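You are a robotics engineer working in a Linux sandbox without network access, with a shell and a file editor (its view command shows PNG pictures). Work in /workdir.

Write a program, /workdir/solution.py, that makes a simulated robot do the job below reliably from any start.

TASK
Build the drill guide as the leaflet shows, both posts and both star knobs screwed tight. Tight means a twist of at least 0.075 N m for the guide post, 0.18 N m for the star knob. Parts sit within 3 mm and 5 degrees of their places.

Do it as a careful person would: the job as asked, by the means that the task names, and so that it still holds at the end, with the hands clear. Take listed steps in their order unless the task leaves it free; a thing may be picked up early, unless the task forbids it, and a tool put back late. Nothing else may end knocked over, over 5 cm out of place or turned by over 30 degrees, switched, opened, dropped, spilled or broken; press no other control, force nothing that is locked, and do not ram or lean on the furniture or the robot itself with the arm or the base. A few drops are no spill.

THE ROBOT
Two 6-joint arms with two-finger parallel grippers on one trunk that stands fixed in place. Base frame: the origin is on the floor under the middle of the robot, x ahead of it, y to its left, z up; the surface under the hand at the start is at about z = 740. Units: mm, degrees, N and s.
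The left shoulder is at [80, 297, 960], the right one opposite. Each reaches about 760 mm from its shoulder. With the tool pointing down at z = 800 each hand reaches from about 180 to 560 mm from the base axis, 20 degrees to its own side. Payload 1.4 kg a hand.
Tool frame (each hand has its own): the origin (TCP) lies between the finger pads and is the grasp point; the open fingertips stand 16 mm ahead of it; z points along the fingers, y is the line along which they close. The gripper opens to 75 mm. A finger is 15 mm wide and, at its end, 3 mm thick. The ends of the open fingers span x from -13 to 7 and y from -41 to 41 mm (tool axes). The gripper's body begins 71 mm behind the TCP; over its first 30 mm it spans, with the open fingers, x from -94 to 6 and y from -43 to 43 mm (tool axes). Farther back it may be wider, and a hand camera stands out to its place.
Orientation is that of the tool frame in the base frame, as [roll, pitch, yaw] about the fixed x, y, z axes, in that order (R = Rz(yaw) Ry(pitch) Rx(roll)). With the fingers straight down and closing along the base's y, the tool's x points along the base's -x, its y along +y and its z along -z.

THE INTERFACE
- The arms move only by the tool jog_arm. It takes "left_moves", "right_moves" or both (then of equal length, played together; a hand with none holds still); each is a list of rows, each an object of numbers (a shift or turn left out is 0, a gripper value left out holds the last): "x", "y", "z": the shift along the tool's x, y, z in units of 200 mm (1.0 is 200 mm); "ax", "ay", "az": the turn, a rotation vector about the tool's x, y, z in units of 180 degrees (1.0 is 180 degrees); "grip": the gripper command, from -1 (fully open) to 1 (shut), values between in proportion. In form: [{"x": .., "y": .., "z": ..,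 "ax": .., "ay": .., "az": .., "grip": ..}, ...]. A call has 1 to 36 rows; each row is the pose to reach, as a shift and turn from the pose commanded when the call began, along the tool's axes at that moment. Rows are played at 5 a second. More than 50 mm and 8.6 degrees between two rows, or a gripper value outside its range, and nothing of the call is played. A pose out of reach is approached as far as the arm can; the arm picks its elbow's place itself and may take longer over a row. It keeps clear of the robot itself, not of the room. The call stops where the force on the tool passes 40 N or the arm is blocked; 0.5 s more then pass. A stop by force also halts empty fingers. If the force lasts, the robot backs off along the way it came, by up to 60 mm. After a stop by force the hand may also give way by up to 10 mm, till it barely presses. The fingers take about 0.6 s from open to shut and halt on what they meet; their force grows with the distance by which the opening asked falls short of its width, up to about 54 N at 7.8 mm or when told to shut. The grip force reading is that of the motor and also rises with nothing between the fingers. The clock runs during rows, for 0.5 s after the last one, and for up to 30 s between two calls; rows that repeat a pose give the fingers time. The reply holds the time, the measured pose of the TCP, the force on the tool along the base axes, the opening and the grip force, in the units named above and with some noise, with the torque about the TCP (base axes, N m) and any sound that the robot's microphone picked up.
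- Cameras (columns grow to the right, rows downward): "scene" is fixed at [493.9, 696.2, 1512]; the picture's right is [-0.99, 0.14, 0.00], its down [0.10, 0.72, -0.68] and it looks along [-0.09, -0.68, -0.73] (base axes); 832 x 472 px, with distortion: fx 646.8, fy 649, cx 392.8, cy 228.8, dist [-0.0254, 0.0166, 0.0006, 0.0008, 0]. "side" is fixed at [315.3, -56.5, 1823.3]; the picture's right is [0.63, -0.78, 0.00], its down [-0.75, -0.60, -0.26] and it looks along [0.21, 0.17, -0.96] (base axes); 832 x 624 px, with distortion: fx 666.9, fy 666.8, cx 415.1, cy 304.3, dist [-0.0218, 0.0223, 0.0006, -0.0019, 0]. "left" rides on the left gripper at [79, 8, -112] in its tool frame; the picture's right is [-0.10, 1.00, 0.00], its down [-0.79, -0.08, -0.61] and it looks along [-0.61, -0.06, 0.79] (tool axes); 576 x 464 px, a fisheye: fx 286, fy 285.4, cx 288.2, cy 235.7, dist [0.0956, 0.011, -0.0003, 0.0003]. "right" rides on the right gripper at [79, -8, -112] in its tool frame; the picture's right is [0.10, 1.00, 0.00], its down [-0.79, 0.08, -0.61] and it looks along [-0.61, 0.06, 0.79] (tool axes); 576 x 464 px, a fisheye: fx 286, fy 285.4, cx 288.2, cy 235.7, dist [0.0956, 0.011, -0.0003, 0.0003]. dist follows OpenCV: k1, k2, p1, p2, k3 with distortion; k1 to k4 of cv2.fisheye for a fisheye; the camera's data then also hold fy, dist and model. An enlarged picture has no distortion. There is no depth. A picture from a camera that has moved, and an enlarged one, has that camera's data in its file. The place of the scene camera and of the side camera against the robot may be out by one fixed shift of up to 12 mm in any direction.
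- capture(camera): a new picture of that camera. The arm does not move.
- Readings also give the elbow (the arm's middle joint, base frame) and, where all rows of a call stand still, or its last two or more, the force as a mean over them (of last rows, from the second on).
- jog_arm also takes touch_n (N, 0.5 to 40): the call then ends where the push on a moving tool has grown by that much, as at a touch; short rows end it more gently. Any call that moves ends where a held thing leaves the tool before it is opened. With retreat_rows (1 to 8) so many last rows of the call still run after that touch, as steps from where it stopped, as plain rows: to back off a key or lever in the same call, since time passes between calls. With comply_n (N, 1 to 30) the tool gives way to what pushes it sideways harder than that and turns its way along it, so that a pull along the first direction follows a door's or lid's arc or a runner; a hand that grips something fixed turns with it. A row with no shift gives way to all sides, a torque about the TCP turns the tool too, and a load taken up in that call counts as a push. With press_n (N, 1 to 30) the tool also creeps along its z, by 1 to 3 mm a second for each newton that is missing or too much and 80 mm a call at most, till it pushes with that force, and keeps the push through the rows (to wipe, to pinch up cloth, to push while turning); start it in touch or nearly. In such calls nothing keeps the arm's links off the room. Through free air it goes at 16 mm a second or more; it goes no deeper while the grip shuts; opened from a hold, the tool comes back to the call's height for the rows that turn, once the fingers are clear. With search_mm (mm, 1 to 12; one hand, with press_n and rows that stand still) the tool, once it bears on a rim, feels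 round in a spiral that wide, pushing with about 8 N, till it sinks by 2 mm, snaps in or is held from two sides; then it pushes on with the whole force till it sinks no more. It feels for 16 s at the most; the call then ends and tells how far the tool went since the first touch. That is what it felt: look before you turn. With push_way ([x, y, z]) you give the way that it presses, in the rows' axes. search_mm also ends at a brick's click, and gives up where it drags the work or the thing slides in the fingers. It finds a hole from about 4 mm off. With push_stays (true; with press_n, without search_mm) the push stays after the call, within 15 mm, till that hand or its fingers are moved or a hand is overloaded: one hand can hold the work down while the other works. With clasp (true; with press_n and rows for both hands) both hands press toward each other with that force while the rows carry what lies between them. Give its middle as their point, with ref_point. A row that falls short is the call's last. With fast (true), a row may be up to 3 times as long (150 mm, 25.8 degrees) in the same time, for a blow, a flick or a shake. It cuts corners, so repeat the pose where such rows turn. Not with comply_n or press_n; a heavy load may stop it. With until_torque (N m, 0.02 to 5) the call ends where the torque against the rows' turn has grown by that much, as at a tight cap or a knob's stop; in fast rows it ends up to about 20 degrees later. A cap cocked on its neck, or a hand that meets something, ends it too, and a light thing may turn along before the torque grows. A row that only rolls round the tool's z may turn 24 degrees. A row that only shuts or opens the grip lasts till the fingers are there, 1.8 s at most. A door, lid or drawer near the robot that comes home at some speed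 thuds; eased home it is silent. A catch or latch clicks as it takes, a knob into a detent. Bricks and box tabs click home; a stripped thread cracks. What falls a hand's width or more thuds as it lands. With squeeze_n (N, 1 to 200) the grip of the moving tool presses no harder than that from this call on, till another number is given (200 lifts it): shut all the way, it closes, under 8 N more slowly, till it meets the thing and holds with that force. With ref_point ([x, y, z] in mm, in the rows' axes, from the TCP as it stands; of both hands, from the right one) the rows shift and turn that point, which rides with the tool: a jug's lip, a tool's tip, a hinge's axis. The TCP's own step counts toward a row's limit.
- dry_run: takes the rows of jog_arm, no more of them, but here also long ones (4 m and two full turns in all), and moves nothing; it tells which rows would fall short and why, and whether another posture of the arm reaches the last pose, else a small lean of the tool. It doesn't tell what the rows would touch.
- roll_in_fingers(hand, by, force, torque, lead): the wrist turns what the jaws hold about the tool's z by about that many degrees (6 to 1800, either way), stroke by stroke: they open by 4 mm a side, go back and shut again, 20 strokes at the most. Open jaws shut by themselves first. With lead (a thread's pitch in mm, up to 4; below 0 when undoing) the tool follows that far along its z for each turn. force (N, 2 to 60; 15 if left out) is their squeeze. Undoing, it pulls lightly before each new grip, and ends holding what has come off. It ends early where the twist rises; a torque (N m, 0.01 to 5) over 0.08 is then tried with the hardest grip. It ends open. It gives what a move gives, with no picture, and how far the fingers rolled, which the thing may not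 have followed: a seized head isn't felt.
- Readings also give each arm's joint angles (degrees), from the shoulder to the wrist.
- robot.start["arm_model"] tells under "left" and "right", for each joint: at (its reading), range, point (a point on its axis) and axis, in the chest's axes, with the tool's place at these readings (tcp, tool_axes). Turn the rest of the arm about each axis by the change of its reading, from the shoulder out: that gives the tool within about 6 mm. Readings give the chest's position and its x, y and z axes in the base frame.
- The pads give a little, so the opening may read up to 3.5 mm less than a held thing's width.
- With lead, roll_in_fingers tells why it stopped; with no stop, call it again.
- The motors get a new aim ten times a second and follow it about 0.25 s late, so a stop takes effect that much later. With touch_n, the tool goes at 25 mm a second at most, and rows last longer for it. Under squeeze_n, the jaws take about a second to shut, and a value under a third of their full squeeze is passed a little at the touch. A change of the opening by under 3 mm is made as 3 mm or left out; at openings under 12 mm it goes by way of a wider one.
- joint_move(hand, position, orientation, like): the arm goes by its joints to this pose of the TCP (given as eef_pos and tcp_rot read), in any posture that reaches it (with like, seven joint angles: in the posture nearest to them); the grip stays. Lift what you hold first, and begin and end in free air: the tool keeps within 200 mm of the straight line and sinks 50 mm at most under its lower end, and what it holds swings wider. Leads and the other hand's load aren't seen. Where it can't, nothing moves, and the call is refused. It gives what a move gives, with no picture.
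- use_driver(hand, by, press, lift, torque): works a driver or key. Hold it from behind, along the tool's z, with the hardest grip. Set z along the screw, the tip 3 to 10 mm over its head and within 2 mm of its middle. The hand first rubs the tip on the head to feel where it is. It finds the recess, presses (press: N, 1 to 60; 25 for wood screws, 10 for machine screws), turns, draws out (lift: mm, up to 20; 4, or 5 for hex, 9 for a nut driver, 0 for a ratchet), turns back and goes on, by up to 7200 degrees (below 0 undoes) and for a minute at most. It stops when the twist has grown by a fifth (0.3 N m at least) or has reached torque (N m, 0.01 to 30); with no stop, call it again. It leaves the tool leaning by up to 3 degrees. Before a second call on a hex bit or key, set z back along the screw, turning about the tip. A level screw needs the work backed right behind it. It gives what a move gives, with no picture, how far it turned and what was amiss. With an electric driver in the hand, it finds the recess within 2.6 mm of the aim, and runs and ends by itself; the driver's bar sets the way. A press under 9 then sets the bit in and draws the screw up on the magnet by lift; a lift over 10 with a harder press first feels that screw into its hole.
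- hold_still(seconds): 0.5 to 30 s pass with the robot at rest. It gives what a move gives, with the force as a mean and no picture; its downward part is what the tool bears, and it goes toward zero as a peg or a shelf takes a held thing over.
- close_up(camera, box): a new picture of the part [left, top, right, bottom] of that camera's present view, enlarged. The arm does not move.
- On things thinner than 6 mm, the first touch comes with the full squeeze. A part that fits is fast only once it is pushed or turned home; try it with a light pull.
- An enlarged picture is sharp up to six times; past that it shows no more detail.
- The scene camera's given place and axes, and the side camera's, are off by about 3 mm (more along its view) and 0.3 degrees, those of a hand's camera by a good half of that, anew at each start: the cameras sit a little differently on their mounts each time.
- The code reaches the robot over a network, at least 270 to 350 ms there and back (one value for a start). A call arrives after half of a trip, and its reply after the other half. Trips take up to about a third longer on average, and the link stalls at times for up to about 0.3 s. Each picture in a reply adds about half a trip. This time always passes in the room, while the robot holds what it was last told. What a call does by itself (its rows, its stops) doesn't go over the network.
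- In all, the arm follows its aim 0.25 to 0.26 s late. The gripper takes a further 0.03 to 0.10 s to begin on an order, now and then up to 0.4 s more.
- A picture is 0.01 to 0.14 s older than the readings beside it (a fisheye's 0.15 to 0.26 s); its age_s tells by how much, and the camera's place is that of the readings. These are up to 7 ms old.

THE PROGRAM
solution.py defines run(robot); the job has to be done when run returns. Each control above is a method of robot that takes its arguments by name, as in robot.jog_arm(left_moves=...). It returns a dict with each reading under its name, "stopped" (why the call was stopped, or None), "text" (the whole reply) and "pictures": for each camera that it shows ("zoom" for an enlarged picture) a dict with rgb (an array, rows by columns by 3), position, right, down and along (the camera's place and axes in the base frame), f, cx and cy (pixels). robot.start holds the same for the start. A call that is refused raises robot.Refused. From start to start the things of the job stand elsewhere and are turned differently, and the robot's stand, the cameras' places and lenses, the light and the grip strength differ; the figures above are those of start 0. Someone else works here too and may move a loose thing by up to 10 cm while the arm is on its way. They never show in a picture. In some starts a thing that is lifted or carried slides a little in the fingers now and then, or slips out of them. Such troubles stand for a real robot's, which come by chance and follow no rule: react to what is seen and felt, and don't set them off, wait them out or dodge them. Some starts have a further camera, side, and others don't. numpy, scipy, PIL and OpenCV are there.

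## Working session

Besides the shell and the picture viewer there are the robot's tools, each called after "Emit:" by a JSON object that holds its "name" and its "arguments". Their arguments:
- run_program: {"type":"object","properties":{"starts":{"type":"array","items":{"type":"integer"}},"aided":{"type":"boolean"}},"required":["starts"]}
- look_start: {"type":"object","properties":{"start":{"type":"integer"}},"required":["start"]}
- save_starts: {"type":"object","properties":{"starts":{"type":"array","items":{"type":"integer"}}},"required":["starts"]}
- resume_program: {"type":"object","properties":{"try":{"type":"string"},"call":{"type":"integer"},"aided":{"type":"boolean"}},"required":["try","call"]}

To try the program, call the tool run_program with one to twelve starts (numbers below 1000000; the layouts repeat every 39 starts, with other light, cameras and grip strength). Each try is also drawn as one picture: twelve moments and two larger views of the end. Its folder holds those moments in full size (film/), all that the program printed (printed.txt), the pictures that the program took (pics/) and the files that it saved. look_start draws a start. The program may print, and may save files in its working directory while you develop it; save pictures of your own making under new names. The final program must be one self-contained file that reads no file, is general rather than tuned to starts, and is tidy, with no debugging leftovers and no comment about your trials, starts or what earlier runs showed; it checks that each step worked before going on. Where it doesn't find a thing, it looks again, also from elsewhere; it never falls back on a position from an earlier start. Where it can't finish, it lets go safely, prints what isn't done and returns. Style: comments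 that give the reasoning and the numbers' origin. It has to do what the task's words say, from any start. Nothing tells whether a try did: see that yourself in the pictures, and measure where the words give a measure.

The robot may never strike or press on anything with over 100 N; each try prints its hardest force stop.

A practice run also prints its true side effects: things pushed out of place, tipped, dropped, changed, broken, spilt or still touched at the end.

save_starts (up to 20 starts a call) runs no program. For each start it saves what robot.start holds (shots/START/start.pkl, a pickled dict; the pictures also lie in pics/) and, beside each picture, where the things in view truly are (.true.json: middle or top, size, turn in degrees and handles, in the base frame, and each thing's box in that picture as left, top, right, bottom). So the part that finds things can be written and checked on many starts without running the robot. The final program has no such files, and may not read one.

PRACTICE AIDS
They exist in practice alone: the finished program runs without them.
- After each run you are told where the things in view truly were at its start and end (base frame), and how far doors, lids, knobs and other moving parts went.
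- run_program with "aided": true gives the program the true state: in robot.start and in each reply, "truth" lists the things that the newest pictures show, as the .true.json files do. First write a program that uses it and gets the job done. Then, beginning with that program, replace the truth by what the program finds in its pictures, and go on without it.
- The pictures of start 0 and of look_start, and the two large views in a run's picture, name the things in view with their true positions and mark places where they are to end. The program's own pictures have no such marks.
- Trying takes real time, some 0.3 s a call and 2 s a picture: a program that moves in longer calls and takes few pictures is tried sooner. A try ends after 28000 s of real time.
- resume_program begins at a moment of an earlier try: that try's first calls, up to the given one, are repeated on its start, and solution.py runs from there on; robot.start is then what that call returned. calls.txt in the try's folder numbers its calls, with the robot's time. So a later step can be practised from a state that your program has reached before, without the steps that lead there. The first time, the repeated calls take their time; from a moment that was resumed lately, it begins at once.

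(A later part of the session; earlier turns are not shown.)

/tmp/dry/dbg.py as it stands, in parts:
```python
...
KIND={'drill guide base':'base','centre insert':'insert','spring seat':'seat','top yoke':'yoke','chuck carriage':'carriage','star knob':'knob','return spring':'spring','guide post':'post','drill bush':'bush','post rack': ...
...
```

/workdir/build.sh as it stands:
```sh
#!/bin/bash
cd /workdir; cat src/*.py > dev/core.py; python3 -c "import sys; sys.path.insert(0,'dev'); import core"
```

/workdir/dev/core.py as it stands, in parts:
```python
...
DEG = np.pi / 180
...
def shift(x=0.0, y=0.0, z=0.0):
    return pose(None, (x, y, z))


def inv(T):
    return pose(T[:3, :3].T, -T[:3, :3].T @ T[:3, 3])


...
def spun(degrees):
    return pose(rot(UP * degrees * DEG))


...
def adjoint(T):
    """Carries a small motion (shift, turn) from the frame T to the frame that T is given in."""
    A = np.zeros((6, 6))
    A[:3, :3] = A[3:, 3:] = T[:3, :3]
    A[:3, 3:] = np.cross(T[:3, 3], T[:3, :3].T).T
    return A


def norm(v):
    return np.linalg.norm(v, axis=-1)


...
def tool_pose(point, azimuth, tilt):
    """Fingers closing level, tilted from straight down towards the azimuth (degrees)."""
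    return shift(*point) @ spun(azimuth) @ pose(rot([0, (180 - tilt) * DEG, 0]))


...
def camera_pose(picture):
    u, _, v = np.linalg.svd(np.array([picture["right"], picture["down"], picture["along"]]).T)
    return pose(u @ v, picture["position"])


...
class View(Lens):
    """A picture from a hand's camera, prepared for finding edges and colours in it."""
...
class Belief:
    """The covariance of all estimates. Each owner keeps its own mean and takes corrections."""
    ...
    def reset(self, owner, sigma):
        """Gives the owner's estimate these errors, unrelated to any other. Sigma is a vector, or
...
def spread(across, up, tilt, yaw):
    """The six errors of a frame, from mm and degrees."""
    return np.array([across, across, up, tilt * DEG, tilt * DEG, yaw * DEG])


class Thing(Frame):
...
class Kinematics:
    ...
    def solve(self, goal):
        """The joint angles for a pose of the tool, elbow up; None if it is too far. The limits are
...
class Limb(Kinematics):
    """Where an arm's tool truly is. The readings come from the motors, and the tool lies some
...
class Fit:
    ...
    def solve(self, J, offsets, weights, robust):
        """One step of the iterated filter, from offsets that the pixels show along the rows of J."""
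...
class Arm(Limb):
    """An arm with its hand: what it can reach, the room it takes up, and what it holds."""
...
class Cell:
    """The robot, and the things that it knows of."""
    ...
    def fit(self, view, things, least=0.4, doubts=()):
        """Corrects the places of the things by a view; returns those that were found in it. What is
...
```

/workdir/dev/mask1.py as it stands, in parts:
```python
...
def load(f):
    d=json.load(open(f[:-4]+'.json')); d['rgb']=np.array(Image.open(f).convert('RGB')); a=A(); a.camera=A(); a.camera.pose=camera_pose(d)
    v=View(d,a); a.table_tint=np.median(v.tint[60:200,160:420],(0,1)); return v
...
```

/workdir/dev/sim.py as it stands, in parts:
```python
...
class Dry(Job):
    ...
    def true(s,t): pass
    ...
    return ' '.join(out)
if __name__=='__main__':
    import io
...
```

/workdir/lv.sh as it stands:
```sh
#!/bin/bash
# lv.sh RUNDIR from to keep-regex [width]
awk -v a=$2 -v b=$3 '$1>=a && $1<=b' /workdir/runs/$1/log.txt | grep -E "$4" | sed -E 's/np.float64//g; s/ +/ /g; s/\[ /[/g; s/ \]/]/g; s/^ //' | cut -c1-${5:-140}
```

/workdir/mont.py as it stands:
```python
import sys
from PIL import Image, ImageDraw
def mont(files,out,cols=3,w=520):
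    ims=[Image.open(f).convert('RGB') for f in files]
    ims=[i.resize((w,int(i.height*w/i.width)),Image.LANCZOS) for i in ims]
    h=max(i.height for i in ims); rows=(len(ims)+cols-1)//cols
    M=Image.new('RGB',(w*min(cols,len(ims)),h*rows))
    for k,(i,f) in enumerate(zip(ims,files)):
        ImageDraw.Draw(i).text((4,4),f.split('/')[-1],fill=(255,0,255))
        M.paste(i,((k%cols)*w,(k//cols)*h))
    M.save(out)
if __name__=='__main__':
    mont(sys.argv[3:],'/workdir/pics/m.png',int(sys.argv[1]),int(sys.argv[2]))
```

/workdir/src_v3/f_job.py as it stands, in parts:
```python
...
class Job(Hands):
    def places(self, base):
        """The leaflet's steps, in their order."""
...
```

View /workdir/pics/m.png

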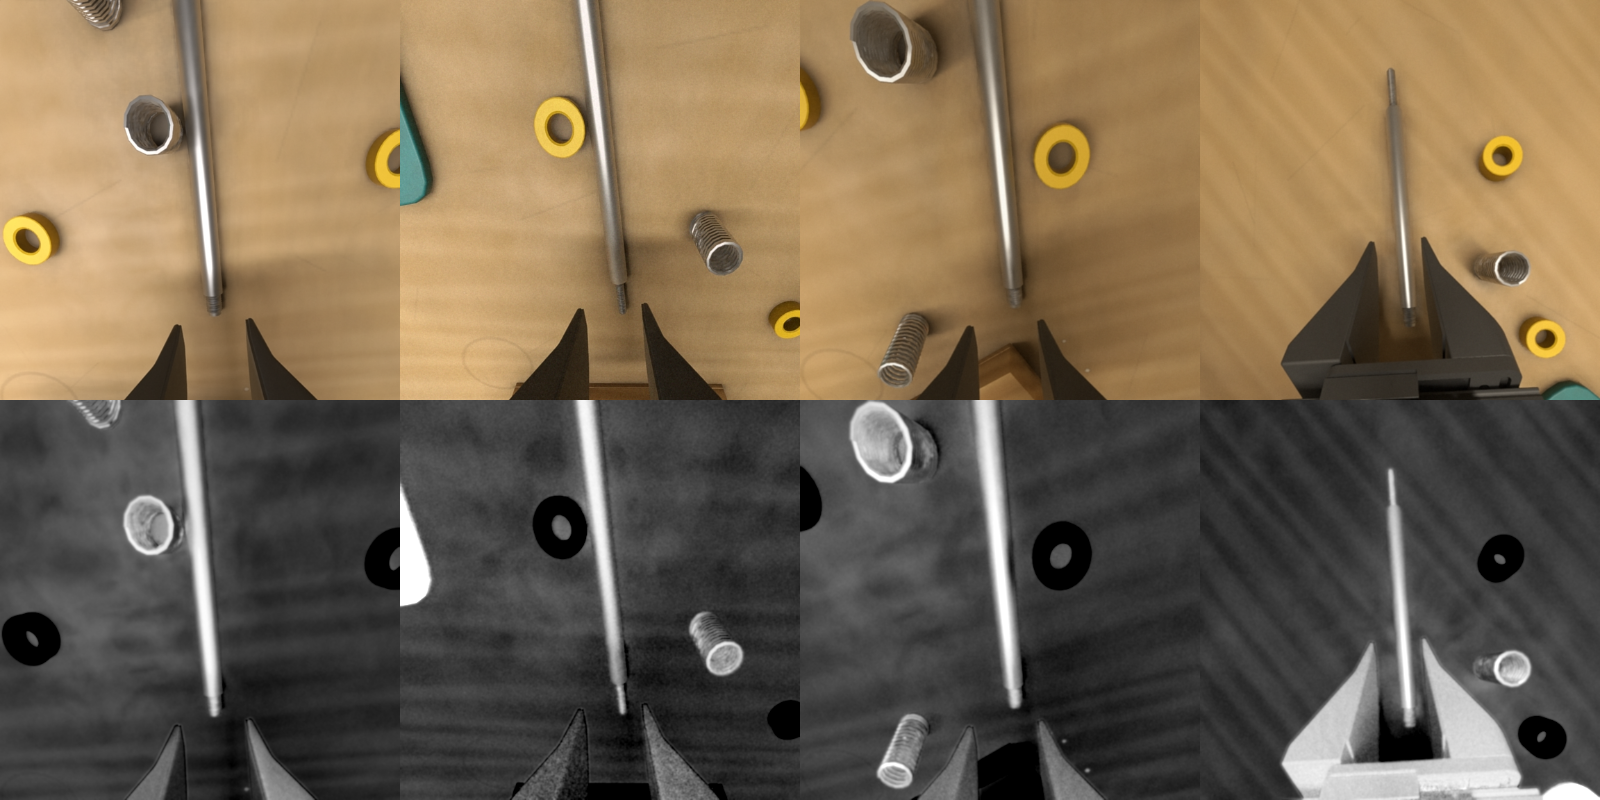

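```bash
cd /workdir; for s in 26:528:570 29:590:660 31:523:580; do IFS=: read n a b <<<$s; echo "== $n"; ./lv.sh 031_start$n $a $b 'relay|plan|FAILED|carriage believed|TRUTH|at grasp|closed|STOP|fit . *[a-z]* carriage.*(False|ok)' 140 | tail -n 14; done; for n in 27 30; do grep 'TRUTH moved carr' runs/031_start$n/log.txt; done; ls runs/031_start27/ov | awk -F_ '$1>=497 && $1<=505' | tr '\n' ' ';  ls runs/031_start30/ov | awk -F_ '$1>=538 && $1<=546' | tr '\n' ' '
```

```text
== 26
540 992 relay carriage right -6.47 (250, 102, 32, 0) to [268.5 -389.29 757.77] 90
542 1001 fit right carriage sup 0.40 n 301 sur 2.0 col 0.64 False
543 1001 fit right carriage sup 0.38 n 540 sur 1.7 col 0.61 False
543 1001 fit right carriage sup 0.38 n 540 sur 1.7 col 0.61 DOUBT4False
552 1013 fit right carriage sup 0.49 n 423 sur 1.3 col 0.35 False
552 1013 fit right carriage sup 0.47 n 424 sur 0.9 col 0.38 DOUBT2False
553 1016 FAILED the carriage is no longer where it was
556 1018 fit right carriage sup 0.40 n 577 sur 2.8 col 0.65 False
556 1018 fit right carriage sup 0.52 n 578 sur 0.5 col 0.67 DOUBT4ok
556 1018 relay carriage right -6.08 (250, 102, 32, 0) to [268.5 -389.29 757.77] 90
565 1036 carriage believed [473.77 -40.11 759.24] foot 757.3 lean 87.9 true [467. -40. 758.] [734. 782.] 90 -84.0
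565 1036 at grasp [0.37 -0.18 1.8 0.22 -0.3 -0.21] [0.3 0.1 1.2] err [12.67 -3.83 0.2]
566 1038 closed 32.6 59.7 [0.83 1.41 1.62]
568 1041 FAILED the carriage did not come between the fingers
== 29
647 1174 fit left carriage sup 0.25 n 219 sur 2.4 col 0.38 False
647 1174 fit left carriage sup 0.24 n 224 sur 1.4 col 0.36 False
647 1174 fit left carriage sup 0.23 n 215 sur 2.1 col 0.30 False
647 1174 fit left carriage sup 0.20 n 268 sur 2.0 col 0.50 False
651 1185 plan carriage right -50.86 (260, 84, 96, 0)
651 1185 relay carriage right -3.11 (270, 84, 32, 0) to [234.76 -214.36 757.77] 90
655 1196 fit right carriage sup 0.30 n 469 sur 0.9 col 0.67 False
655 1196 fit right carriage sup 0.35 n 466 sur 0.3 col 0.68 DOUBT6False
655 1196 FAILED the carriage is no longer where it was
657 1200 plan carriage right -48.84 (260, 84, 96, 0)
657 1200 relay carriage right -4.15 (270, 84, 32, 0) to [234.76 -214.36 757.77] 90
660 1210 fit right carriage sup 0.30 n 455 sur 1.0 col 0.65 False
660 1210 fit right carriage sup 0.35 n 453 sur 0.3 col 0.65 DOUBT6False
660 1210 FAILED the carriage is no longer where it was
== 31
561 1038 fit right carriage sup 0.10 n 409 sur 1.9 col 0.40 False
561 1038 fit right carriage sup 0.11 n 401 sur 1.2 col 0.39 False
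561 1038 fit right carriage sup 0.14 n 280 sur 2.2 col 0.56 False
562 1038 fit right carriage sup 0.14 n 752 sur 1.3 col 0.47 False
562 1038 fit right carriage sup 0.16 n 640 sur 0.6 col 0.38 False
562 1038 fit right carriage sup 0.13 n 681 sur 2.0 col 0.34 False
562 1038 fit right carriage sup 0.16 n 576 sur 2.0 col 0.49 False
562 1038 fit right carriage sup 0.19 n 593 sur 1.2 col 0.48 False
562 1038 fit right carriage sup 0.15 n 662 sur 0.9 col 0.34 False
562 1038 fit right carriage sup 0.17 n 652 sur 1.6 col 0.60 False
564 1046 relay carriage right -3.18 (270, 96, 32, 0) to [312.78 -439.63 757.77] 90
578 1070 fit right carriage sup 0.38 n 423 sur 1.0 col 0.53 False
578 1070 fit right carriage sup 0.39 n 431 sur 0.7 col 0.50 DOUBT2False
579 1073 FAILED the carriage is no longer where it was
0500_r6.jpg 0501_r0.jpg 0501_r1.jpg 0501_r2.jpg 0501_r3.jpg 0501_r4.jpg 0501_r5.jpg 0501_r6.jpg 0501_r7.jpg 0501_r8.jpg 0501_r9.jpg 0502_r9.jpg 0504_l0.jpg 0505_l1.jpg 0541_l3.jpg 0542_l4.jpg 0542_l5.jpg 0542_l6.jpg 0543_l7.jpg 0546_r8.jpg 
```

```bash
cd /workdir; R=runs/031_start; python3 mont.py 3 520 $(ls ${R}26/ov/0552* | tail -1) $(ls ${R}26/ov/0556* | tail -1) $(ls ${R}29/ov/0655* | tail -1) $(ls ${R}31/ov/0578* | tail -1) ${R}27/ov/0501_r0.jpg ${R}30/ov/0542_l4.jpg; df -h /workdir | tail -1
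```

```text
/dev/vda        252G  6.8G   75G   9% /
```

View /workdir/pics/m.png

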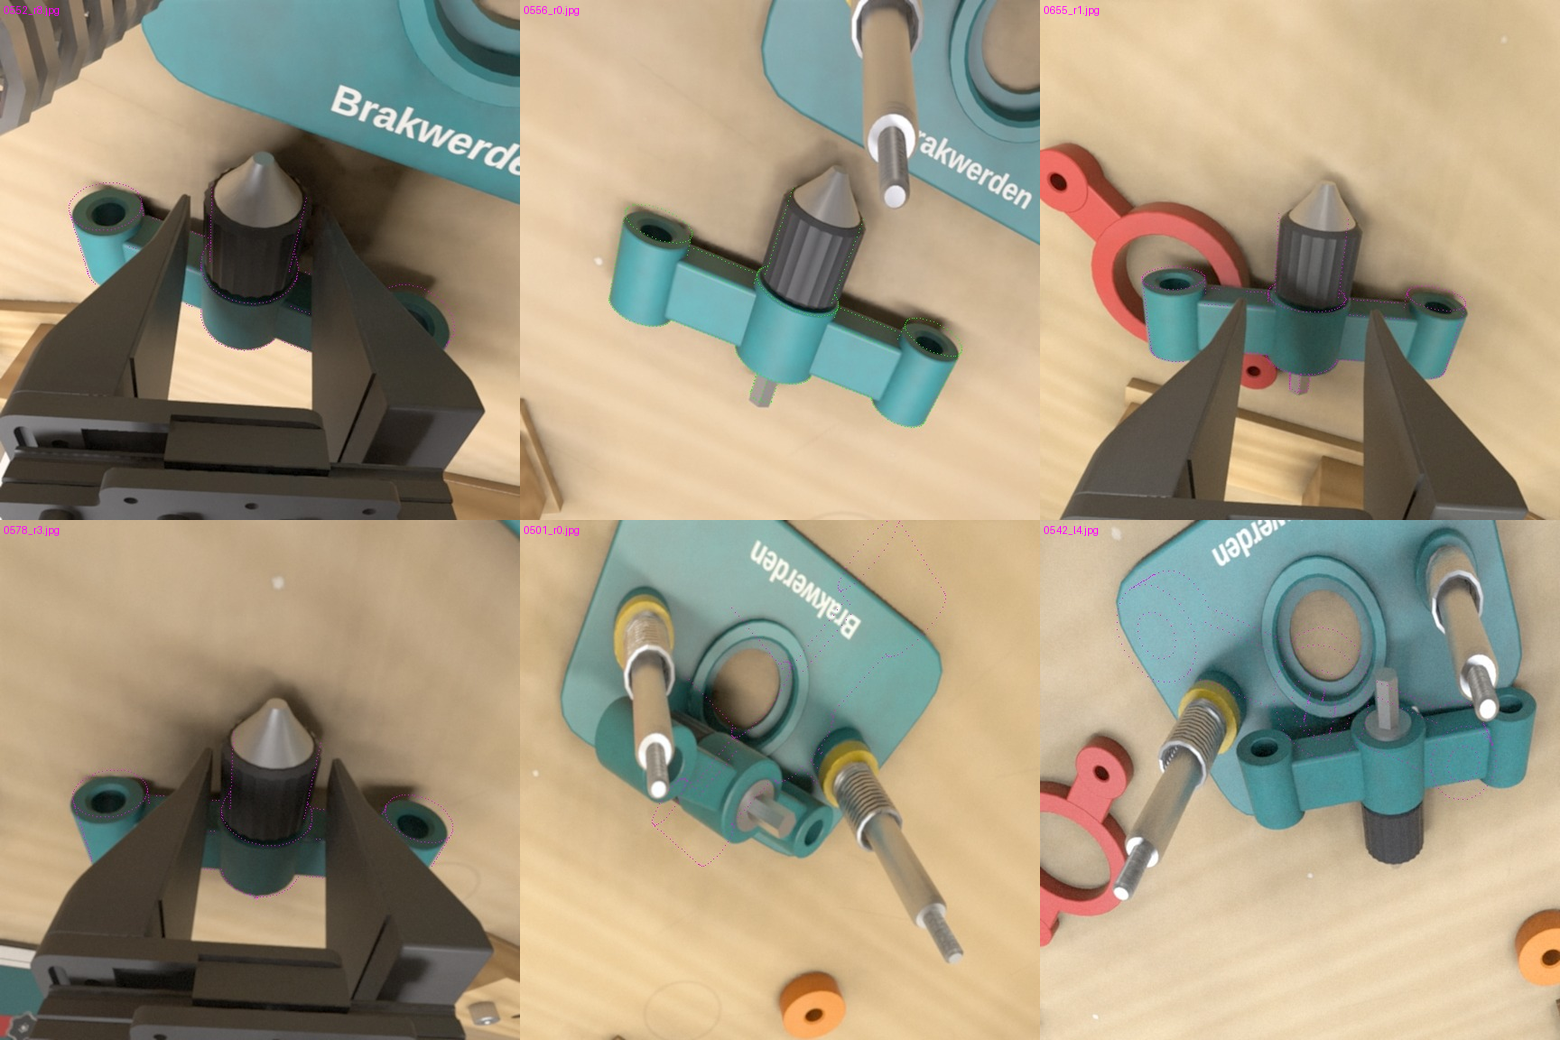

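```bash
cd /workdir; grep -l 'slipped out' runs/*/log.txt | while read f; do n=$(grep -n -m1 'FAILED.*slipped out' $f | cut -d: -f1); [ -z "$n" ] && continue; echo "== $f"; head -n $n $f | grep -E 'closed|travel|STOP|slipped|believed' | tail -n 5 | sed -E 's/ +/ /g' | cut -c1-130; tail -n +$n $f | grep -m1 'TRUTH moved' | sed -E 's/ +/ /g'; done 2>&1 | head -70
```

```text
== runs/026_start2/log.txt
 61 65 insert believed [366.14 127.29 796.67] foot 784.7 lean 0.4 true [360. 127. 796.] [784. 808.] 0 -101.0
 61 65 travel left 2 7 [451.56 -34.08 807.62] [38. 20.1]
 62 68 STOP jog_arm stopped in row 6 (left hand): the held thing left the tool; the commanded pose is now the measured one
 62 68 travel left 1 1 [451.56 -34.08 807.62] [24.4 20.09]
 63 69 FAILED insert the insert slipped out of the fingers
== runs/029_start4/log.txt
109 145 closed 17.1 35.4 [-0.54 0.27 1.17]
111 148 bush believed [672.29 108. 811.5 ] foot 795.5 lean 0.4 true [680. 116. 810.] [794. 826.] 0 -106.0
111 148 travel left 1 10 [351.76 28.44 827.63] 18
112 151 STOP jog_arm stopped in row 6 (left hand): the held thing left the tool; the commanded pose is now the measured one
112 151 FAILED the bush slipped out of the fingers
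143 200 TRUTH moved bush [368. 326. 748.] tilt 81 yaw -83.0
== runs/030_start10/log.txt
454 813 closed 9.2 52.4 [ 0.34 -0.36 0.85]
456 816 carriage believed [ 573.95 -260.11 843.17] foot 791.2 lean 1.6 true [ 569. -251. 842.] [789. 895.] 2 -89.0
456 816 travel right 2 14 [ 356.02 -3.83 1012.77] 18
457 820 STOP jog_arm stopped in row 11 (right hand): the held thing left the tool; the commanded pose is now the measured one
457 820 FAILED the carriage slipped out of the fingers
458 823 TRUTH moved carriage [504. -73. 758.] tilt 90 yaw -85.0
== runs/030_start13/log.txt
112 162 closed 11.1 44.2 [-2.79 0.38 0.29]
114 164 post believed [623.08 236.02 879.21] foot 788.8 lean 2.1 true [631. 225. 877.] [787. 968.] 2 -19.0
114 164 travel left 2 15 [356.09 -94.48 911.32] 18
115 168 STOP jog_arm stopped in row 8 (left hand): the held thing left the tool; the commanded pose is now the measured one
115 168 FAILED the post slipped out of the fingers
195 341 TRUTH moved post [ 365. -107. 843.] tilt 0 yaw 74.0
== runs/030_start4/log.txt
 50 60 closed 56.1 59.9 [-0.69 0.49 8.69]
 52 62 base believed [490.54 38.26 781.97] foot 769.0 lean 3.0 true [493. 45. 780.] [762. 798.] 3 -110.0
 52 62 travel left 1 6 [358.59 21.3 799.57] 18
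 53 64 STOP jog_arm stopped in row 5 (left hand): the held thing left the tool; the commanded pose is now the measured one
 53 64 FAILED the base slipped out of the fingers
 84 114 TRUTH moved insert [606. 199. 752.] tilt 0 yaw -76.0
== runs/031_start22/log.txt
292 449 closed 10.9 56.1 [ 2.4 -0.34 8.22]
294 451 post believed [353.34 117.69 780.74] foot 783.5 lean 91.7 true [355. 111. 784.] [775. 792.] 90 92.0
294 451 travel left 2 15 [323.64 391.72 792.02] 18
295 454 STOP jog_arm stopped in row 4 (left hand): the held thing left the tool; the commanded pose is now the measured one
295 454 FAILED the post slipped out of the fingers
== runs/031_start31/log.txt
 39 44 closed 56.4 56.1 [0.9 0.92 3.72]
 41 46 base believed [441.72 -20.81 791.25] foot 778.3 lean 0.5 true [434. -20. 789.] [776. 803.] 1 -100.0
 41 46 travel right 1 3 [358.19 -20.85 800.04] 18
 42 49 STOP jog_arm stopped in row 4 (right hand): the held thing left the tool; the commanded pose is now the measured one
 42 49 FAILED the base slipped out of the fingers
137 242 TRUTH moved post [353. -80. 843.] tilt 0 yaw 65.0
```

```bash
cd /workdir; ./lv.sh 031_start21 264 430 'relay|plan|FAILED|believed|TRUTH|STOP|seen|hover|down|checked|viewpoint|lifted' 135 | head -48
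```

```text
264 357 FAILED the post was dropped
268 364 post believed [486.44 -31.04 745.71] foot 747.1 lean 90.9 true [486. -10. 746.] [739. 754.] 90 -13.0
268 364 plan post left -4.54 (90, 28, None, 0)
286 388 post believed [598.94 357.21 836.51] foot 746.0 lean 0.6 true [584. 383. 836.] [746. 927.] 0 11.0
289 392 lifted 11.1 [2.89 0.17 -2.01] [-0.81 -0.55 -0.72 0.24 0.17 -0.01]
289 392 post believed [596.76 359.08 874.37] foot 783.9 lean 1.1 true [580. 384. 873.] [783. 964.] 1 11.0
293 402 viewpoint 0.36 [8.15 10.06 136.61 13.33 35.04 -68.69]
302 410 seen [-4.03 4.42 21.53] [0.41 0.18 0.05] F [0.8 -1.3 -2.6] gap 11.1
311 422 hover [-2.78 3.04 14.29] [0.29 0.5 0.2] F [2.3 -1.2 -1.2] gap 11.1
312 424 down [-3.43 2.97 12.92] [0.49 0.49 0.29] F [0.35 -0.72 5.94] gap 11.1
314 424 checked [-2.5 2.85 14.35] [0.78 0.54 0.07] F [0.35 -0.72 5.94] gap 11.1
323 434 seen [-4.83 2.31 20.44] [0.08 0.68 0.11] F [0. -0.6 -1.9] gap 11.1
332 446 hover [-2.99 2.05 15.02] [-0.04 0.67 0.1] F [-2.3 3.2 -1.4] gap 11.1
333 449 down [-3.48 1.92 12.75] [0.27 0.59 -0.06] F [0.8 -1.07 6.28] gap 11.1
335 449 checked [-2.71 2.16 14.41] [0.39 0.55 -0.06] F [0.8 -1.07 6.28] gap 11.1
344 458 seen [-3.49 0.78 19.81] [0.16 0.54 -0.11] F [2.4 -2.7 -0.9] gap 11.1
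353 471 hover [-2.85 1.52 15.94] [0.25 0.53 -0.] F [-0.8 0.3 0.7] gap 11.1
354 473 down [-3.02 2.17 12.67] [0.45 0.52 -0.04] F [-0.06 -0.72 5.99] gap 11.1
356 473 checked [-2.41 1.88 14.37] [0.27 0.52 -0.08] F [-0.06 -0.72 5.99] gap 11.1
365 482 seen [-3.85 4. 19.99] [0.29 0.57 0.05] F [0.2 0.2 -2.] gap 11.1
374 495 hover [-2.77 4.12 14.91] [0.37 0.48 -0.02] F [0.8 -1.4 -0.8] gap 11.1
375 497 down [-1.99 4.69 12.88] [0.57 0.28 -0.1] F [0.46 -1.01 6.08] gap 11.1
377 497 checked [-0.6 4.53 14.48] [0.39 0.19 -0.19] F [0.46 -1.01 6.08] gap 11.1
386 507 seen [-4.41 3.24 22.11] [0.33 0.59 0.31] F [1.6 -1.3 -0.6] gap 11.1
395 519 hover [-4. 3.18 14.63] [0.14 0.66 -0.12] F [-0.7 0.6 -1.8] gap 11.1
396 521 down [-4.8 3.19 13.27] [0.25 0.76 -0.19] F [0.14 -0.74 5.95] gap 11.1
398 521 checked [-3.76 3.24 14.48] [0.23 0.67 -0.2] F [0.14 -0.74 5.95] gap 11.1
399 524 FAILED the post would not go in
403 529 viewpoint 0.37 [8.2 10.17 136.79 13.11 35.27 -68.75]
412 536 seen [-1.64 4.94 22.26] [0.34 0.39 0.21] F [-1.5 2. -1.6] gap 11.1
421 549 hover [-1.34 4.06 14.42] [0.56 0.5 -0.31] F [1.3 -1.9 -0.7] gap 11.1
422 551 down [-1.59 4.38 13.74] [0.75 0.4 -0.35] F [1.03 -1.95 5.05] gap 11.1
424 551 checked [-1. 3.59 14.33] [0.96 0.35 -0.43] F [1.03 -1.95 5.05] gap 11.1
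425 553 FAILED the post would not go in
429 565 viewpoint 0.18 [64.63 -24.07 130.46 43.78 110.44 33.39]
```

```bash
cd /workdir; ./lv.sh 031_start21 289 312 '.' 150 | grep -v ' fit ' | head -24; ./lv.sh 031_start21 0 290 'at grasp|believed|TRUTH' 150 | awk '/at grasp/{print $1,$(NF-2),$(NF-1),$NF} /TRUTH/{print} /believed/{print $1,$3,$5,$6,$7,"true",$13,$14,$15}' | tail -n 32; grep -E '^ *(30[2-9]|310) ' runs/031_start21/calls.txt | cut -c1-260 | head -5
```

```text
289 392 lifted 11.1 [2.89 0.17 -2.01] [-0.81 -0.55 -0.72 0.24 0.17 -0.01]
289 392 post believed [596.76 359.08 874.37] foot 783.9 lean 1.1 true [580. 384. 873.] [783. 964.] 1 11.0
289 392 travel left 2 13 [356.41 -37.54 916.02] 18
292 396 travel right 1 14 [342.06 -166.23 848.75] 18
293 402 viewpoint 0.36 [8.15 10.06 136.61 13.33 35.04 -68.69]
302 410 seen [-4.03 4.42 21.53] [0.41 0.18 0.05] F [0.8 -1.3 -2.6] gap 11.1
303 412 step 6 3.67 6.40
304 414 step 3.8 3.16 3.31
305 415 step 2.4 4.04 2.57
306 416 step 1.2 3.97 -0.06
307 417 step 9 4.74 6.88
308 418 step 6 4.81 5.73
309 420 step 3.8 4.14 4.70
310 421 step 2.4 3.95 1.50
311 422 step 1.2 4.11 0.29
311 422 hover [-2.78 3.04 14.29] [0.29 0.5 0.2] F [2.3 -1.2 -1.2] gap 11.1
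312 424 lower 18.19 [-0.2 0.9 -1.5 -0.07 -0.19 0.1] [0.35 -0.72 5.94]
312 424 down [-3.43 2.97 12.92] [0.49 0.49 0.29] F [0.35 -0.72 5.94] gap 11.1
11 post [592.71 320. 836.54] true [596. 319. 836.]
11 post [579.76 382.35 836.48] true [584. 382. 836.]
11 bush [602.96 259.13 770.] true [608. 260. 770.]
12 knob [444.56 -312.59 749.92] true [451. -312. 750.]
13 knob [496.76 -279.76 749.92] true [503. -280. 750.]
14 spring [384.71 243.99 767.48] true [393. 243. 767.]
20 spring [399.95 325.15 767.5] true [379. 343. 767.]
48 base [412.31 44.66 753.11] true [410. 61. 753.]
48 [0.91 -26.89 -0.26]
51 base [410.9 46.56 788.28] true [408. 64. 788.]
59 base [360.2 20.98 752.99] true [360. 38. 753.]
79 insert [503.6 226.89 752.08] true [496. 247. 752.]
79 [6.84 -20.47 1.32]
82 insert [504.38 228.67 793.15] true [497. 248. 793.]
87 insert [387.19 46.37 768.07] true [386. 61. 767.]
111 insert [387.44 45.02 766.96] true [386. 61. 767.]
111 [-0.87 -24.2 -4.81]
114 insert [389.69 48.25 807.46] true [389. 66. 807.]
163 bush [615.87 235.8 770.51] true [608. 260. 770.]
163 [4.65 -22.94 9.89]
166 bush [618.24 237.65 815.25] true [609. 262. 813.]
171 bush [443.32 83.4 749.03] true [441. 100. 748.]
195 bush [447.14 80.13 746.23] true [441. 100. 748.]
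195 [-3.01 -24.58 20.34]
198 bush [446.48 84.03 789.5] true [442. 106. 789.]
260 post [608.9 292.82 837.17] true [596. 319. 836.]
260 [7.52 -25.22 13.44]
263 post [607.1 294.33 875.53] true [594. 320. 875.]
268 post [486.44 -31.04 745.71] true [486. -10. 746.]
286 post [598.94 357.21 836.51] true [584. 383. 836.]
286 [10.06 -20.86 8.76]
289 post [596.76 359.08 874.37] true [580. 384. 873.]
302 410.8 s close_up
303 412.4 s jog_arm
304 413.7 s jog_arm
305 414.9 s jog_arm
306 416.0 s jog_arm
```

```bash
cd /workdir; cat > /tmp/t2.py <<'E'
import re,glob,numpy as np
np.set_printoptions(suppress=True,precision=1)
A=[]
for f in sorted(glob.glob('runs/031_*/log.txt')):
    L=open(f).read().split('\n'); rows=[]
    for i,l in enumerate(L):
        if 'at grasp' in l and 'believed' in L[i-1] and 'true' in L[i-1]:
            v=[np.array(x.split(),float) for x in re.findall(r'\[([^\]]*)\]',L[i-1])]
            e=np.array(re.findall(r'\[([^\]]*)\]',l)[-1].split(),float)
            rows.append(np.r_[e, e+v[1]-v[0]])
    r=np.array(rows); A.append(r)
    print(f[9:16],len(r),'est rms',np.sqrt((r[:,:3]**2).mean(0)),'true mean',r[:,3:].mean(0),'sd',r[:,3:].std(0))
A=np.vstack(A); print(np.sqrt((A**2).mean(0)), np.abs(A[:,3:]).max(0))
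E
python3 /tmp/t2.py; ./lv.sh 031_start21 14 22 'fit|believed|try' 110 | head -40
```

```text
start21 9 est rms [ 5.2 24.8  9.7] true mean [-2.5 -3.6  3.9] sd [3.5 5.3 9.2]
start22 8 est rms [4.3 6.3 4.4] true mean [-0.8 -1.5  2.1] sd [2.8 1.6 3.3]
start23 10 est rms [7.2 6.8 1.3] true mean [ 0.1  2.9 -1.3] sd [1.8 1.2 1.1]
start24 9 est rms [2.9 2.4 3.2] true mean [-0.5  3.9 -2.4] sd [3.2 2.6 2.9]
start25 8 est rms [15.4  4.7  4.7] true mean [-0.8  2.9 -3.4] sd [3.6 3.4 3.9]
start26 23 est rms [10.5  3.2  5.9] true mean [-0.6 -1.8  3. ] sd [3.7 2.6 4.4]
start27 20 est rms [ 5.9 14.   5.7] true mean [-1.4  0.3  0.4] sd [3.1 3.5 5.8]
start29 16 est rms [18.2  3.1  2.2] true mean [-1.8  1.2  1.1] sd [3.1 1.8 2.2]
start30 18 est rms [13.8 11.   2.2] true mean [-1.1  1.2  0.6] sd [1.5 1.4 2.3]
start31 24 est rms [9.1 2.9 3.8] true mean [-0.8  0.6  2.3] sd [2.6 2.  2.8]
[10.8  9.6  4.7  3.2  3.3  4.7] [ 9.1 10.6 22.1]
14 2 fit right spring sup 0.73 n 73 sur 1.0 col 1.00 True
14 2 try spring [385.2 244.64] 0 0.73
14 2 fit right spring sup 0.73 n 73 sur 1.0 col 1.00 True
14 2 spring believed [384.71 243.99 767.48] foot 740.0 lean 0.0 true [393. 243. 767.] [740. 795.] 0 -100.0
17 14 fit left base sup 0.61 n 290 sur 1.5 col 0.91 True
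17 14 fit left carriage sup 0.67 n 128 sur 5.4 col 0.76 True
17 14 fit left yoke sup 0.78 n 116 sur 6.9 col 0.92 True
17 14 fit left insert sup 0.75 n 57 sur 6.5 col 0.94 True
17 14 fit left seat sup 0.68 n 47 sur 1.5 col 0.94 True
17 14 fit left seat sup 0.71 n 41 sur 1.8 col 0.96 True
17 14 fit left rack sup 0.71 n 91 sur 3.0 col 1.00 True
17 14 fit left knob sup 0.61 n 33 sur 1.0 col 1.00 True
17 14 fit left knob sup 0.67 n 33 sur 1.3 col 1.00 True
17 14 fit left spring sup 0.44 n 42 sur 1.1 col 1.00 True
17 14 fit left post sup 0.79 n 48 sur 1.0 col 1.00 True
18 14 fit left bush sup 0.52 n 49 sur 1.3 col 1.00 True
19 14 fit left spring sup 0.13 n 65 sur 0.3 col 1.00 False
19 14 try spring [502.73 656.02] 0 0.00
20 14 fit left spring sup 0.69 n 72 sur 1.0 col 1.00 True
20 14 try spring [398.69 325.56] 0 0.69
20 14 fit left spring sup 0.69 n 72 sur 1.0 col 1.00 True
20 14 spring believed [399.95 325.15 767.5] foot 740.0 lean 0.0 true [379. 343. 767.] [740. 795.] 0 -74.0
22 19 fit right base sup 0.72 n 216 sur 1.9 col 0.91 True
22 19 fit right carriage sup 0.80 n 184 sur 2.3 col 0.82 True
22 19 fit right insert sup 0.40 n 35 sur 1.0 col 0.90 False
22 19 fit right rack sup 0.62 n 55 sur 2.2 col 1.00 True
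22 19 fit right knob sup 0.68 n 56 sur 3.1 col 1.00 True
22 19 fit right post sup 0.23 n 34 sur 2.5 col 1.00 False
```

```bash
cd /workdir; ./build.sh; cat runs/031_start21/pics/000_left.json | head -c 500; echo; ls shots/21 shots/21/pics; python3 - <<'E'
import json
d=json.load(open('/workdir/shots/21/pics/000_side.true.json')) if __import__('os').path.exists('/workdir/shots/21/pics/000_side.true.json') else json.load(open('/workdir/shots/21/pics/000_scene.true.json'))
print(str(d)[:700])
E
ls runs/030_start12/pics | grep -cE '(left|right).png'; ls runs/*/ck_* 2>/dev/null | wc -l
```

```text
{"position": [234.9, 247.0, 1143.5], "right": [0.1019, 0.9948, 0.0047], "down": [0.7902, -0.0838, 0.6072], "along": [0.6044, -0.0582, -0.7945], "f": 286.0, "cx": 288.2, "cy": 235.7, "fy": 285.4, "dist": [0.0956, 0.011, -0.0003, 0.0003], "model": "fisheye", "age_s": 0.227}
shots/21:
pics
start.pkl

shots/21/pics:
000_left.json
000_left.png
000_left.true.json
000_right.json
000_right.png
000_right.true.json
000_scene.json
000_scene.png
000_scene.true.json
000_side.json
000_side.png
000_side.true.json
{'time_s': 0.0, 'things': [{'name': 'drill guide base', 'centre': [410.0, 61.0, 753.0], 'size': [170.0, 110.0, 26.0], 'yaw': -101.0, 'tilt': 0, 'foot_top_z': [740.0, 766.0], 'box': [358, 242, 464, 355]}, {'name': 'centre insert', 'centre': [496.0, 247.0, 752.0], 'size': [44.0, 43.0, 24.0], 'yaw': -84.0, 'tilt': 0, 'foot_top_z': [740.0, 764.0], 'box': [380, 413, 420, 459]}, {'name': 'drill bush', 'centre': [608.0, 260.0, 770.0], 'size': [19.0, 18.0, 32.0], 'yaw': -79.0, 'tilt': 0, 'foot_top_z': [754.0, 786.0], 'box': [293, 459, 313, 480]}, {'name': 'spring seat', 'centre': [508.0, 305.0, 747.0], 'size': [26.0, 25.0, 14.0], 'yaw': -74.0, 'tilt': 0, 'foot_top_z': [740.0, 754.0], 'box': [398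, 47
47
19
```

```bash
cd /workdir/dev; cat > errdata.py <<'E'
"""Measures the hand's true pose in recorded pictures, against the things' true start places."""
from dbg import *
import json,glob,types
from PIL import Image
class FreeArm(Arm):
    ERRORS=np.r_[np.zeros(12),6,6,6,3*DEG,3*DEG,3*DEG]
    def effects(s,q): return np.c_[np.zeros((6,12)),np.eye(6)]
def one(run):
    n=run.split('start')[1]; start=pickle.load(open(f'../shots/{n}/start.pkl','rb'))
    truth=json.load(open(f'../shots/{n}/pics/000_scene.true.json'))['things']
    out=[]; last={}
    for f in sorted(glob.glob(f'../runs/{run}/pics/*_left.png')+glob.glob(f'../runs/{run}/pics/*_right.png')):
        pic=json.load(open(f[:-3]+'json')); side=f.split('_')[-1][:-4]
        c=Cell.__new__(Cell); c.belief=Belief(); c.note=c.draw=lambda *a:None; c.fixtures=[]
        a=FreeArm(c.belief,side,start); c.arms=[a,a]; a.solids=lambda s=a.solids:s()[:3]
        a.read=camera_pose(pic)@inv(a.mount); q=a.solve(a.read)
        if q is None or any(o[0]==side and norm(o[1]-q)<0.05 for o in out): continue
        a.q=q; c.belief.reset(a.camera,np.zeros(6)); a.gap=60
        if side in last: a.errors[15:]=last[side][3:]; c.belief.reset(a,a.ERRORS*np.r_[np.ones(15),.6,.6,.6])
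        pic['rgb']=np.array(Image.open(f).convert('RGB')); v=View(pic,a)
        a.table_tint=last.setdefault(side+'t',np.median(v.tint[60:200,160:420],(0,1)))
        c.things=[Thing(c.belief,KIND[t['name']],None,shift(*t['centre'][:2],t['foot_top_z'][0])@spun(t['yaw']),spread(.35,.1,.02,.35)) for t in truth if KIND.get(t['name']) in('base','carriage','yoke','insert','seat','knob','rack')]
        order=sorted(c.things,key=lambda t:('base','yoke','carriage','insert','rack','seat','knob').index(t.kind))
        found=c.fit(v,order,0.58)
        if len(found)>=4:
            sd=np.sqrt(np.diag(c.belief.cov)[12:18]); e=a.errors[12:]
            if sd[:3].max()<1.5: out.append((side,q,a.read,e,sd,len(found),f)); last[side]=e
    return out
if __name__=='__main__':
    for run in sys.argv[1:]:
        o=one(run); pickle.dump(o,open(f'/tmp/err_{run}.pkl','wb')); print(run,len(o),flush=True)
E
(timeout 560 python3 errdata.py 031_start2{1,2,3,4,5} 030_start12 030_start28 > /tmp/e1.txt 2>&1 &  timeout 560 python3 errdata.py 031_start{26,27,29,30,31} > /tmp/e2.txt 2>&1; wait); cat /tmp/e1.txt /tmp/e2.txt | tail -20
```

```text
031_start21 12
031_start22 12
031_start23 8
031_start24 14
031_start25 10
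030_start12 4
030_start28 3
031_start26 3
031_start27 9
031_start29 12
031_start30 16
031_start31 6
```

```bash
cd /workdir/dev; cat > /tmp/t3.py <<'E'
import sys; sys.path.insert(0,'/workdir/dev')
from dbg import *
np.set_printoptions(precision=1)
for r in ['031_start21','031_start22','031_start24','031_start30']:
    o=pickle.load(open(f'/tmp/err_{r}.pkl','rb')); print(r)
    for side,q,read,e,sd,n,f in sorted(o,key=lambda x:x[0]):
        print(' ',side[0],np.round(q/DEG).astype(int),'dp',e[:3],'dr',e[3:]/DEG,n)
E
python3 /tmp/t3.py
```

```text
031_start21
  l [12  8 84 88 90 11] dp [ 5.4 -0.5  3.2] dr [ 0.1 -7.5 -1.1] 7
  l [15 12 79 82 92 15] dp [ 5.5 -1.8 -1.6] dr [ 0.5 -7.5 -1.4] 7
  l [11 19 72 70 95 11] dp [ 2.4 -1.1 -8.6] dr [ 0.3 -7.1 -1.6] 7
  l [ 6 51 68 59 94 30] dp [ 2.5  2.  -1.2] dr [ 2.2 -6.8 -1.8] 4
  l [27 49 70 67 78 21] dp [ 2.9 -7.2  7.8] dr [ 0.4 -6.6  0.4] 4
  l [ 29  24 137 -29 100  20] dp [-10.8  -9.9 -18.1] dr [ 0.9 -6.4 -2.3] 4
  l [ 48  32  79  56 111  46] dp [  6.2 -15.8  -8.2] dr [ 2.9 -5.2 -3. ] 4
  l [ 49  32  84  51 111  46] dp [  5.8 -16.   -9. ] dr [ 2.9 -5.2 -3. ] 4
  r [15 12 79 81 92 14] dp [ 4.  -0.9 -1.7] dr [0.3 1.7 0.5] 7
  r [18 18 74 62 98 13] dp [ 4.1 -3.3 -0.3] dr [ 0.5  2.  -0. ] 4
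  r [37 35 47 82 94 15] dp [ 4.8 -2.8  0.7] dr [1.2 2.4 0.1] 5
  r [18 13 78 80 93 15] dp [ 4.6 -1.8 -1.7] dr [0.6 1.8 0.6] 5
031_start22
  l [26  8 92 81 90 26] dp [ 1.1 -1.9  2. ] dr [ 0.4 -3.6  2.7] 5
  l [14 12 79 81 92 15] dp [-1.2 -4.6 -8.4] dr [-0.7 -2.5  2.3] 6
  l [16 19 73 65 96 16] dp [ 3.3  0.6 -6.6] dr [ 0.3 -3.6  2.2] 5
  l [ 25  33 100  41  86 -20] dp [-3.5 -2.1 -4.8] dr [-2.  -1.8  2.9] 4
  l [15 14 78 83 90 17] dp [4.3 1.1 0.6] dr [ 0.5 -4.   2.7] 5
  l [15 15 75 84 91 17] dp [4.8 0.7 0.5] dr [ 0.5 -4.   2.8] 5
  r [42 13 82 84 90 42] dp [ 3.9 -0.7  0.8] dr [ 1.3 -1.2 -0.5] 5
  r [14 13 78 82 92 15] dp [ 6.9  1.4 -4.4] dr [ 1.6 -0.5 -0.4] 6
  r [14 15 77 63 95 14] dp [ 5.9  0.7 -4.6] dr [ 1.2 -0.3 -0.8] 4
  r [34 30 54 81 92 14] dp [ 8.1  2.9 -1.2] dr [ 1.9 -0.7 -0.8] 5
  r [29 30 57 63 92  5] dp [ 3.   2.3 -3. ] dr [ 1.5  0.7 -0.8] 4
  r [14 11 80 80 91 14] dp [ 7.2  1.9 -3.6] dr [ 1.7 -0.5 -0.4] 5
031_start24
  l [  9   4 103  73  90   9] dp [ 4.1  5.1 -4.2] dr [ 2.1  1.3 -1.7] 4
  l [15 12 80 81 92 15] dp [ 6.4  8.1 -2.1] dr [ 2.1  1.3 -1.6] 7
  l [17 16 76 63 99 14] dp [ 8.4 11.  -1.7] dr [ 2.   1.3 -1.4] 6
  l [32 40 88 41 92 -8] dp [ 8.6 10.  -1. ] dr [ 2.   1.1 -1.6] 4
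  l [11 36 92 41 96 19] dp [ 3.7  8.4 -2.6] dr [ 1.8  2.  -1.2] 4
  l [20 36 93 41 94 10] dp [ 4.5  9.4 -4. ] dr [ 2.2  2.3 -1.5] 4
  l [36 33 49 83 97 14] dp [ 8.9 10.7 -1.4] dr [ 1.5  1.5 -1.4] 4
  l [16 12 79 80 95 15] dp [ 7.4  6.9 -2.4] dr [ 2.   1.3 -1.4] 5
  l [11  2 91 86 93 10] dp [ 4.3  4.1 -4.7] dr [ 1.9  1.5 -1.5] 4
  l [-15  15  75  74  89 -16] dp [ 2.7  6.5 -3.3] dr [ 2.9  0.7 -1.7] 4
  r [47 23 79 77 90 47] dp [ -6.  -11.4   4.5] dr [4.1 2.4 1.7] 5
  r [15 12 79 81 92 15] dp [ 0.4  2.2 -2.4] dr [2.1 4.3 1.9] 5
  r [37 30 54 78 93 15] dp [ 3.6 -6.2  4.1] dr [2.1 4.6 1. ] 5
  r [31 31 55 60 93  4] dp [ 7.4 -4.9  6.6] dr [1.  4.8 0.7] 4
031_start30
  l [15 12 94 74 90 15] dp [-1.8  5.  -0.7] dr [-0.2 -0.1 -2.3] 5
  l [15 12 79 81 92 15] dp [-0.2  4.2 -1.3] dr [-0.3 -0.  -2.2] 6
  l [14 14 79 62 96 11] dp [0.6 7.1 0.1] dr [ 0.5 -0.1 -2.3] 6
  l [ 32  -4 130  17  91   0] dp [ 0.8  4.6 -0.8] dr [-0.5  0.5 -2.1] 4
  l [ 34   0 134  10  92   1] dp [-0.4  5.1 -1.4] dr [-0.5  0.3 -2.2] 5
  l [  4  24 119  10  98  11] dp [-1.8  3.4 -2.3] dr [-0.5  0.5 -2.2] 4
  l [14 10 81 81 91 12] dp [-0.6  4.7 -2. ] dr [-0.4 -0.3 -2.6] 4
  l [35 30 54 81 94 13] dp [ 2.9  4.8 -0.7] dr [-0.4 -0.4 -2.2] 4
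  l [29 29 59 62 93  3] dp [ 3.3  4.5 -2.1] dr [-0.2 -0.3 -2.2] 4
  r [-20   6 101  73  91 -20] dp [-1.1 -3.2 -1.2] dr [-0.9 -2.4  0.3] 4
  r [15 12 79 81 92 15] dp [ 2.5  3.9 -4.3] dr [-1.3 -1.8  0.1] 7
  r [17 17 75 64 98 14] dp [-1.3  1.3 -6.3] dr [-1.2 -1.4  0.1] 4
  r [36 34 49 84 95 15] dp [ 2.3  8.8 -2.7] dr [-0.7 -1.4  0. ] 4
  r [-15  16  75  76  88 -14] dp [ 0.9 -1.7 -7.1] dr [-0.5 -2.7  0.1] 4
  r [17 12 79 83 93 16] dp [ 4.1  5.2 -3.4] dr [-1.3 -2.   0.2] 4
  r [-14  14  78  75  88 -14] dp [ 1.1 -2.2 -7.2] dr [-0.5 -2.6  0.1] 4
```

```bash
cd /workdir/dev; (timeout 500 python3 errdata.py 030_start{10,11,13,15,17,20,4,8} > /tmp/e1.txt 2>&1 &  timeout 500 python3 errdata.py 029_start{0,1,2,14} > /tmp/e2.txt 2>&1; wait); cat /tmp/e1.txt /tmp/e2.txt | tr '\n' ' '
cat > /tmp/t4.py <<'E'
import sys; sys.path.insert(0,'/workdir/dev')
from dbg import *
import glob
from scipy.optimize import minimize
D=[]
for f in sorted(glob.glob('/tmp/err_*.pkl')):
    o=pickle.load(open(f,'rb')); n=f.split('start')[1][:-4]; start=pickle.load(open(f'/workdir/shots/{n}/start.pkl','rb'))
    for side in('left','right'):
        r=[x for x in o if x[0]==side]
        if len(r)<2: continue
        a=Arm(Belief(),side,start); sg=np.sign(a.shoulder[1])
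        Js=[a.effects(x[1]) for x in r]; qs=np.array([x[1] for x in r])
        cam=adjoint(a.mount)*spread(1.2,2.8,.2,.2)
        def calib(tilts):
            return np.vstack([a.effects(a.solve(tool_pose((x,y*sg,800),0,t)))[:3] for x in(300,500) for y in(50,350) for t in tilts])
        D.append((n,side,Js,qs,np.concatenate([x[3] for x in r]),np.concatenate([x[4] for x in r]),cam,calib([10]),calib([0,30])))
pickle.dump(D,open('/tmp/D.pkl','wb')); print(len(D),sum(len(d[2]) for d in D))
E
python3 /tmp/t4.py
```

```text
030_start10 11 030_start11 18 030_start13 5 030_start15 10 030_start17 9 030_start20 11 030_start4 4 030_start8 15 029_start0 5 029_start1 5 029_start2 3 029_start14 3 Traceback (most recent call last):
  File "/tmp/t4.py", line 16, in <module>
    D.append((n,side,Js,qs,np.concatenate([x[3] for x in r]),np.concatenate([x[4] for x in r]),cam,calib([10]),calib([0,30])))
                                                                                                               ~~~~~^^^^^^^^
  File "/tmp/t4.py", line 15, in calib
    return np.vstack([a.effects(a.solve(tool_pose((x,y*sg,800),0,t)))[:3] for x in(300,500) for y in(50,350) for t in tilts])
                      ~~~~~~~~~^^^^^^^^^^^^^^^^^^^^^^^^^^^^^^^^^^^^^^
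  File "/workdir/dev/core.py", line 831, in effects
    T, axes, points = self.forward(q)
                      ~~~~~~~~~~~~^^^
  File "/workdir/dev/core.py", line 726, in forward
    R = R @ rot(self.axes[i] * (q[i] - self.rest[i]))
                                ~^^^
TypeError: 'NoneType' object is not subscriptable
```

```bash
cd /workdir/dev; sed -i 's/for x in(300,500) for y in(50,350) for t in tilts/for x in(280,440) for y in(100,350) for t in tilts/' /tmp/t4.py; python3 /tmp/t4.py; cat > /tmp/t5.py <<'E'
import sys; sys.path.insert(0,'/workdir/dev')
from dbg import *
from scipy.optimize import minimize
D=pickle.load(open('/tmp/D.pkl','rb')); E0=Limb.ERRORS
def nll(p,cond,detail=False):
    p=np.exp(p); E=E0.copy()
    E[0]*=p[0]; E[1:3]*=p[1]; E[3]*=p[2]; E[4]*=p[3]; E[5]*=p[4]; E[6:12]*=p[5]; E[12:18]*=p[6]; E[18:22]*=p[7]; E[22:25]*=p[8]; E[25:28]*=p[9]; E[28:31]*=p[10]; E[31:]*=p[11]
    tot=0
    for n,side,Js,qs,y,sd,cam,C1,C2 in D:
        G=E.copy(); G[6:12]=0; P=np.diag(G**2)
        if cond:
            C=(C1,C2)[cond-1]; P=P-P@C.T@np.linalg.solve(C@P@C.T+(8*p[12])**2*np.eye(len(C)),C@P)
        J=np.vstack(Js); m=len(Js); K=J@P@J.T+np.kron(np.ones((m,m)),cam@cam.T)+np.diag((sd*p[13]*1.5)**2)
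        for k in range(6):
            c=np.exp(-np.abs(qs[:,None,k]-qs[:,k])/(60*DEG)); K+=np.outer(J[:,6+k],J[:,6+k])*np.kron(c,np.ones((6,6)))*E[6+k]**2
        L=np.linalg.cholesky(K); z=np.linalg.solve(L,y)
        zz=(z.reshape(-1,6)**2).sum(1); nu=6
        tot+=np.log(np.diag(L)).sum()+((nu+6)/2*np.log(1+zz/nu)).sum()
    return tot
names='j1 j23 j4 j5 j6 local perrad sag footp footr toolp toolr cond noise'.split()
print('now',nll(np.zeros(14),0),'cond',nll(np.zeros(14),1),nll(np.zeros(14),2))
for cond in(0,1,2):
    r=minimize(lambda p:nll(p,cond)+0.3*p@p,np.zeros(14),method='L-BFGS-B',options=dict(maxiter=30))
    print(cond,'%.1f'%r.fun,dict(zip(names,np.exp(r.x).round(2).tolist())))
E
OMP_NUM_THREADS=1 python3 /tmp/t5.py
```

```text
42 204
now -1469.860957780714 cond -1572.1487867522749 -1581.633529774512
0 -1670.3 {'j1': 0.17, 'j23': 0.16, 'j4': 0.77, 'j5': 0.53, 'j6': 0.71, 'local': 0.16, 'perrad': 0.39, 'sag': 0.26, 'footp': 1.13, 'footr': 2.41, 'toolp': 0.23, 'toolr': 1.2, 'cond': 1.0, 'noise': 1.04}
1 -1789.3 {'j1': 0.33, 'j23': 0.19, 'j4': 4.16, 'j5': 0.64, 'j6': 0.72, 'local': 0.13, 'perrad': 0.42, 'sag': 0.43, 'footp': 6.1, 'footr': 3.83, 'toolp': 0.35, 'toolr': 1.08, 'cond': 0.5, 'noise': 1.04}
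2 -1774.4 {'j1': 0.27, 'j23': 0.18, 'j4': 4.15, 'j5': 0.64, 'j6': 0.73, 'local': 0.14, 'perrad': 0.44, 'sag': 0.38, 'footp': 5.57, 'footr': 3.34, 'toolp': 0.37, 'toolr': 1.06, 'cond': 0.84, 'noise': 1.04}
```

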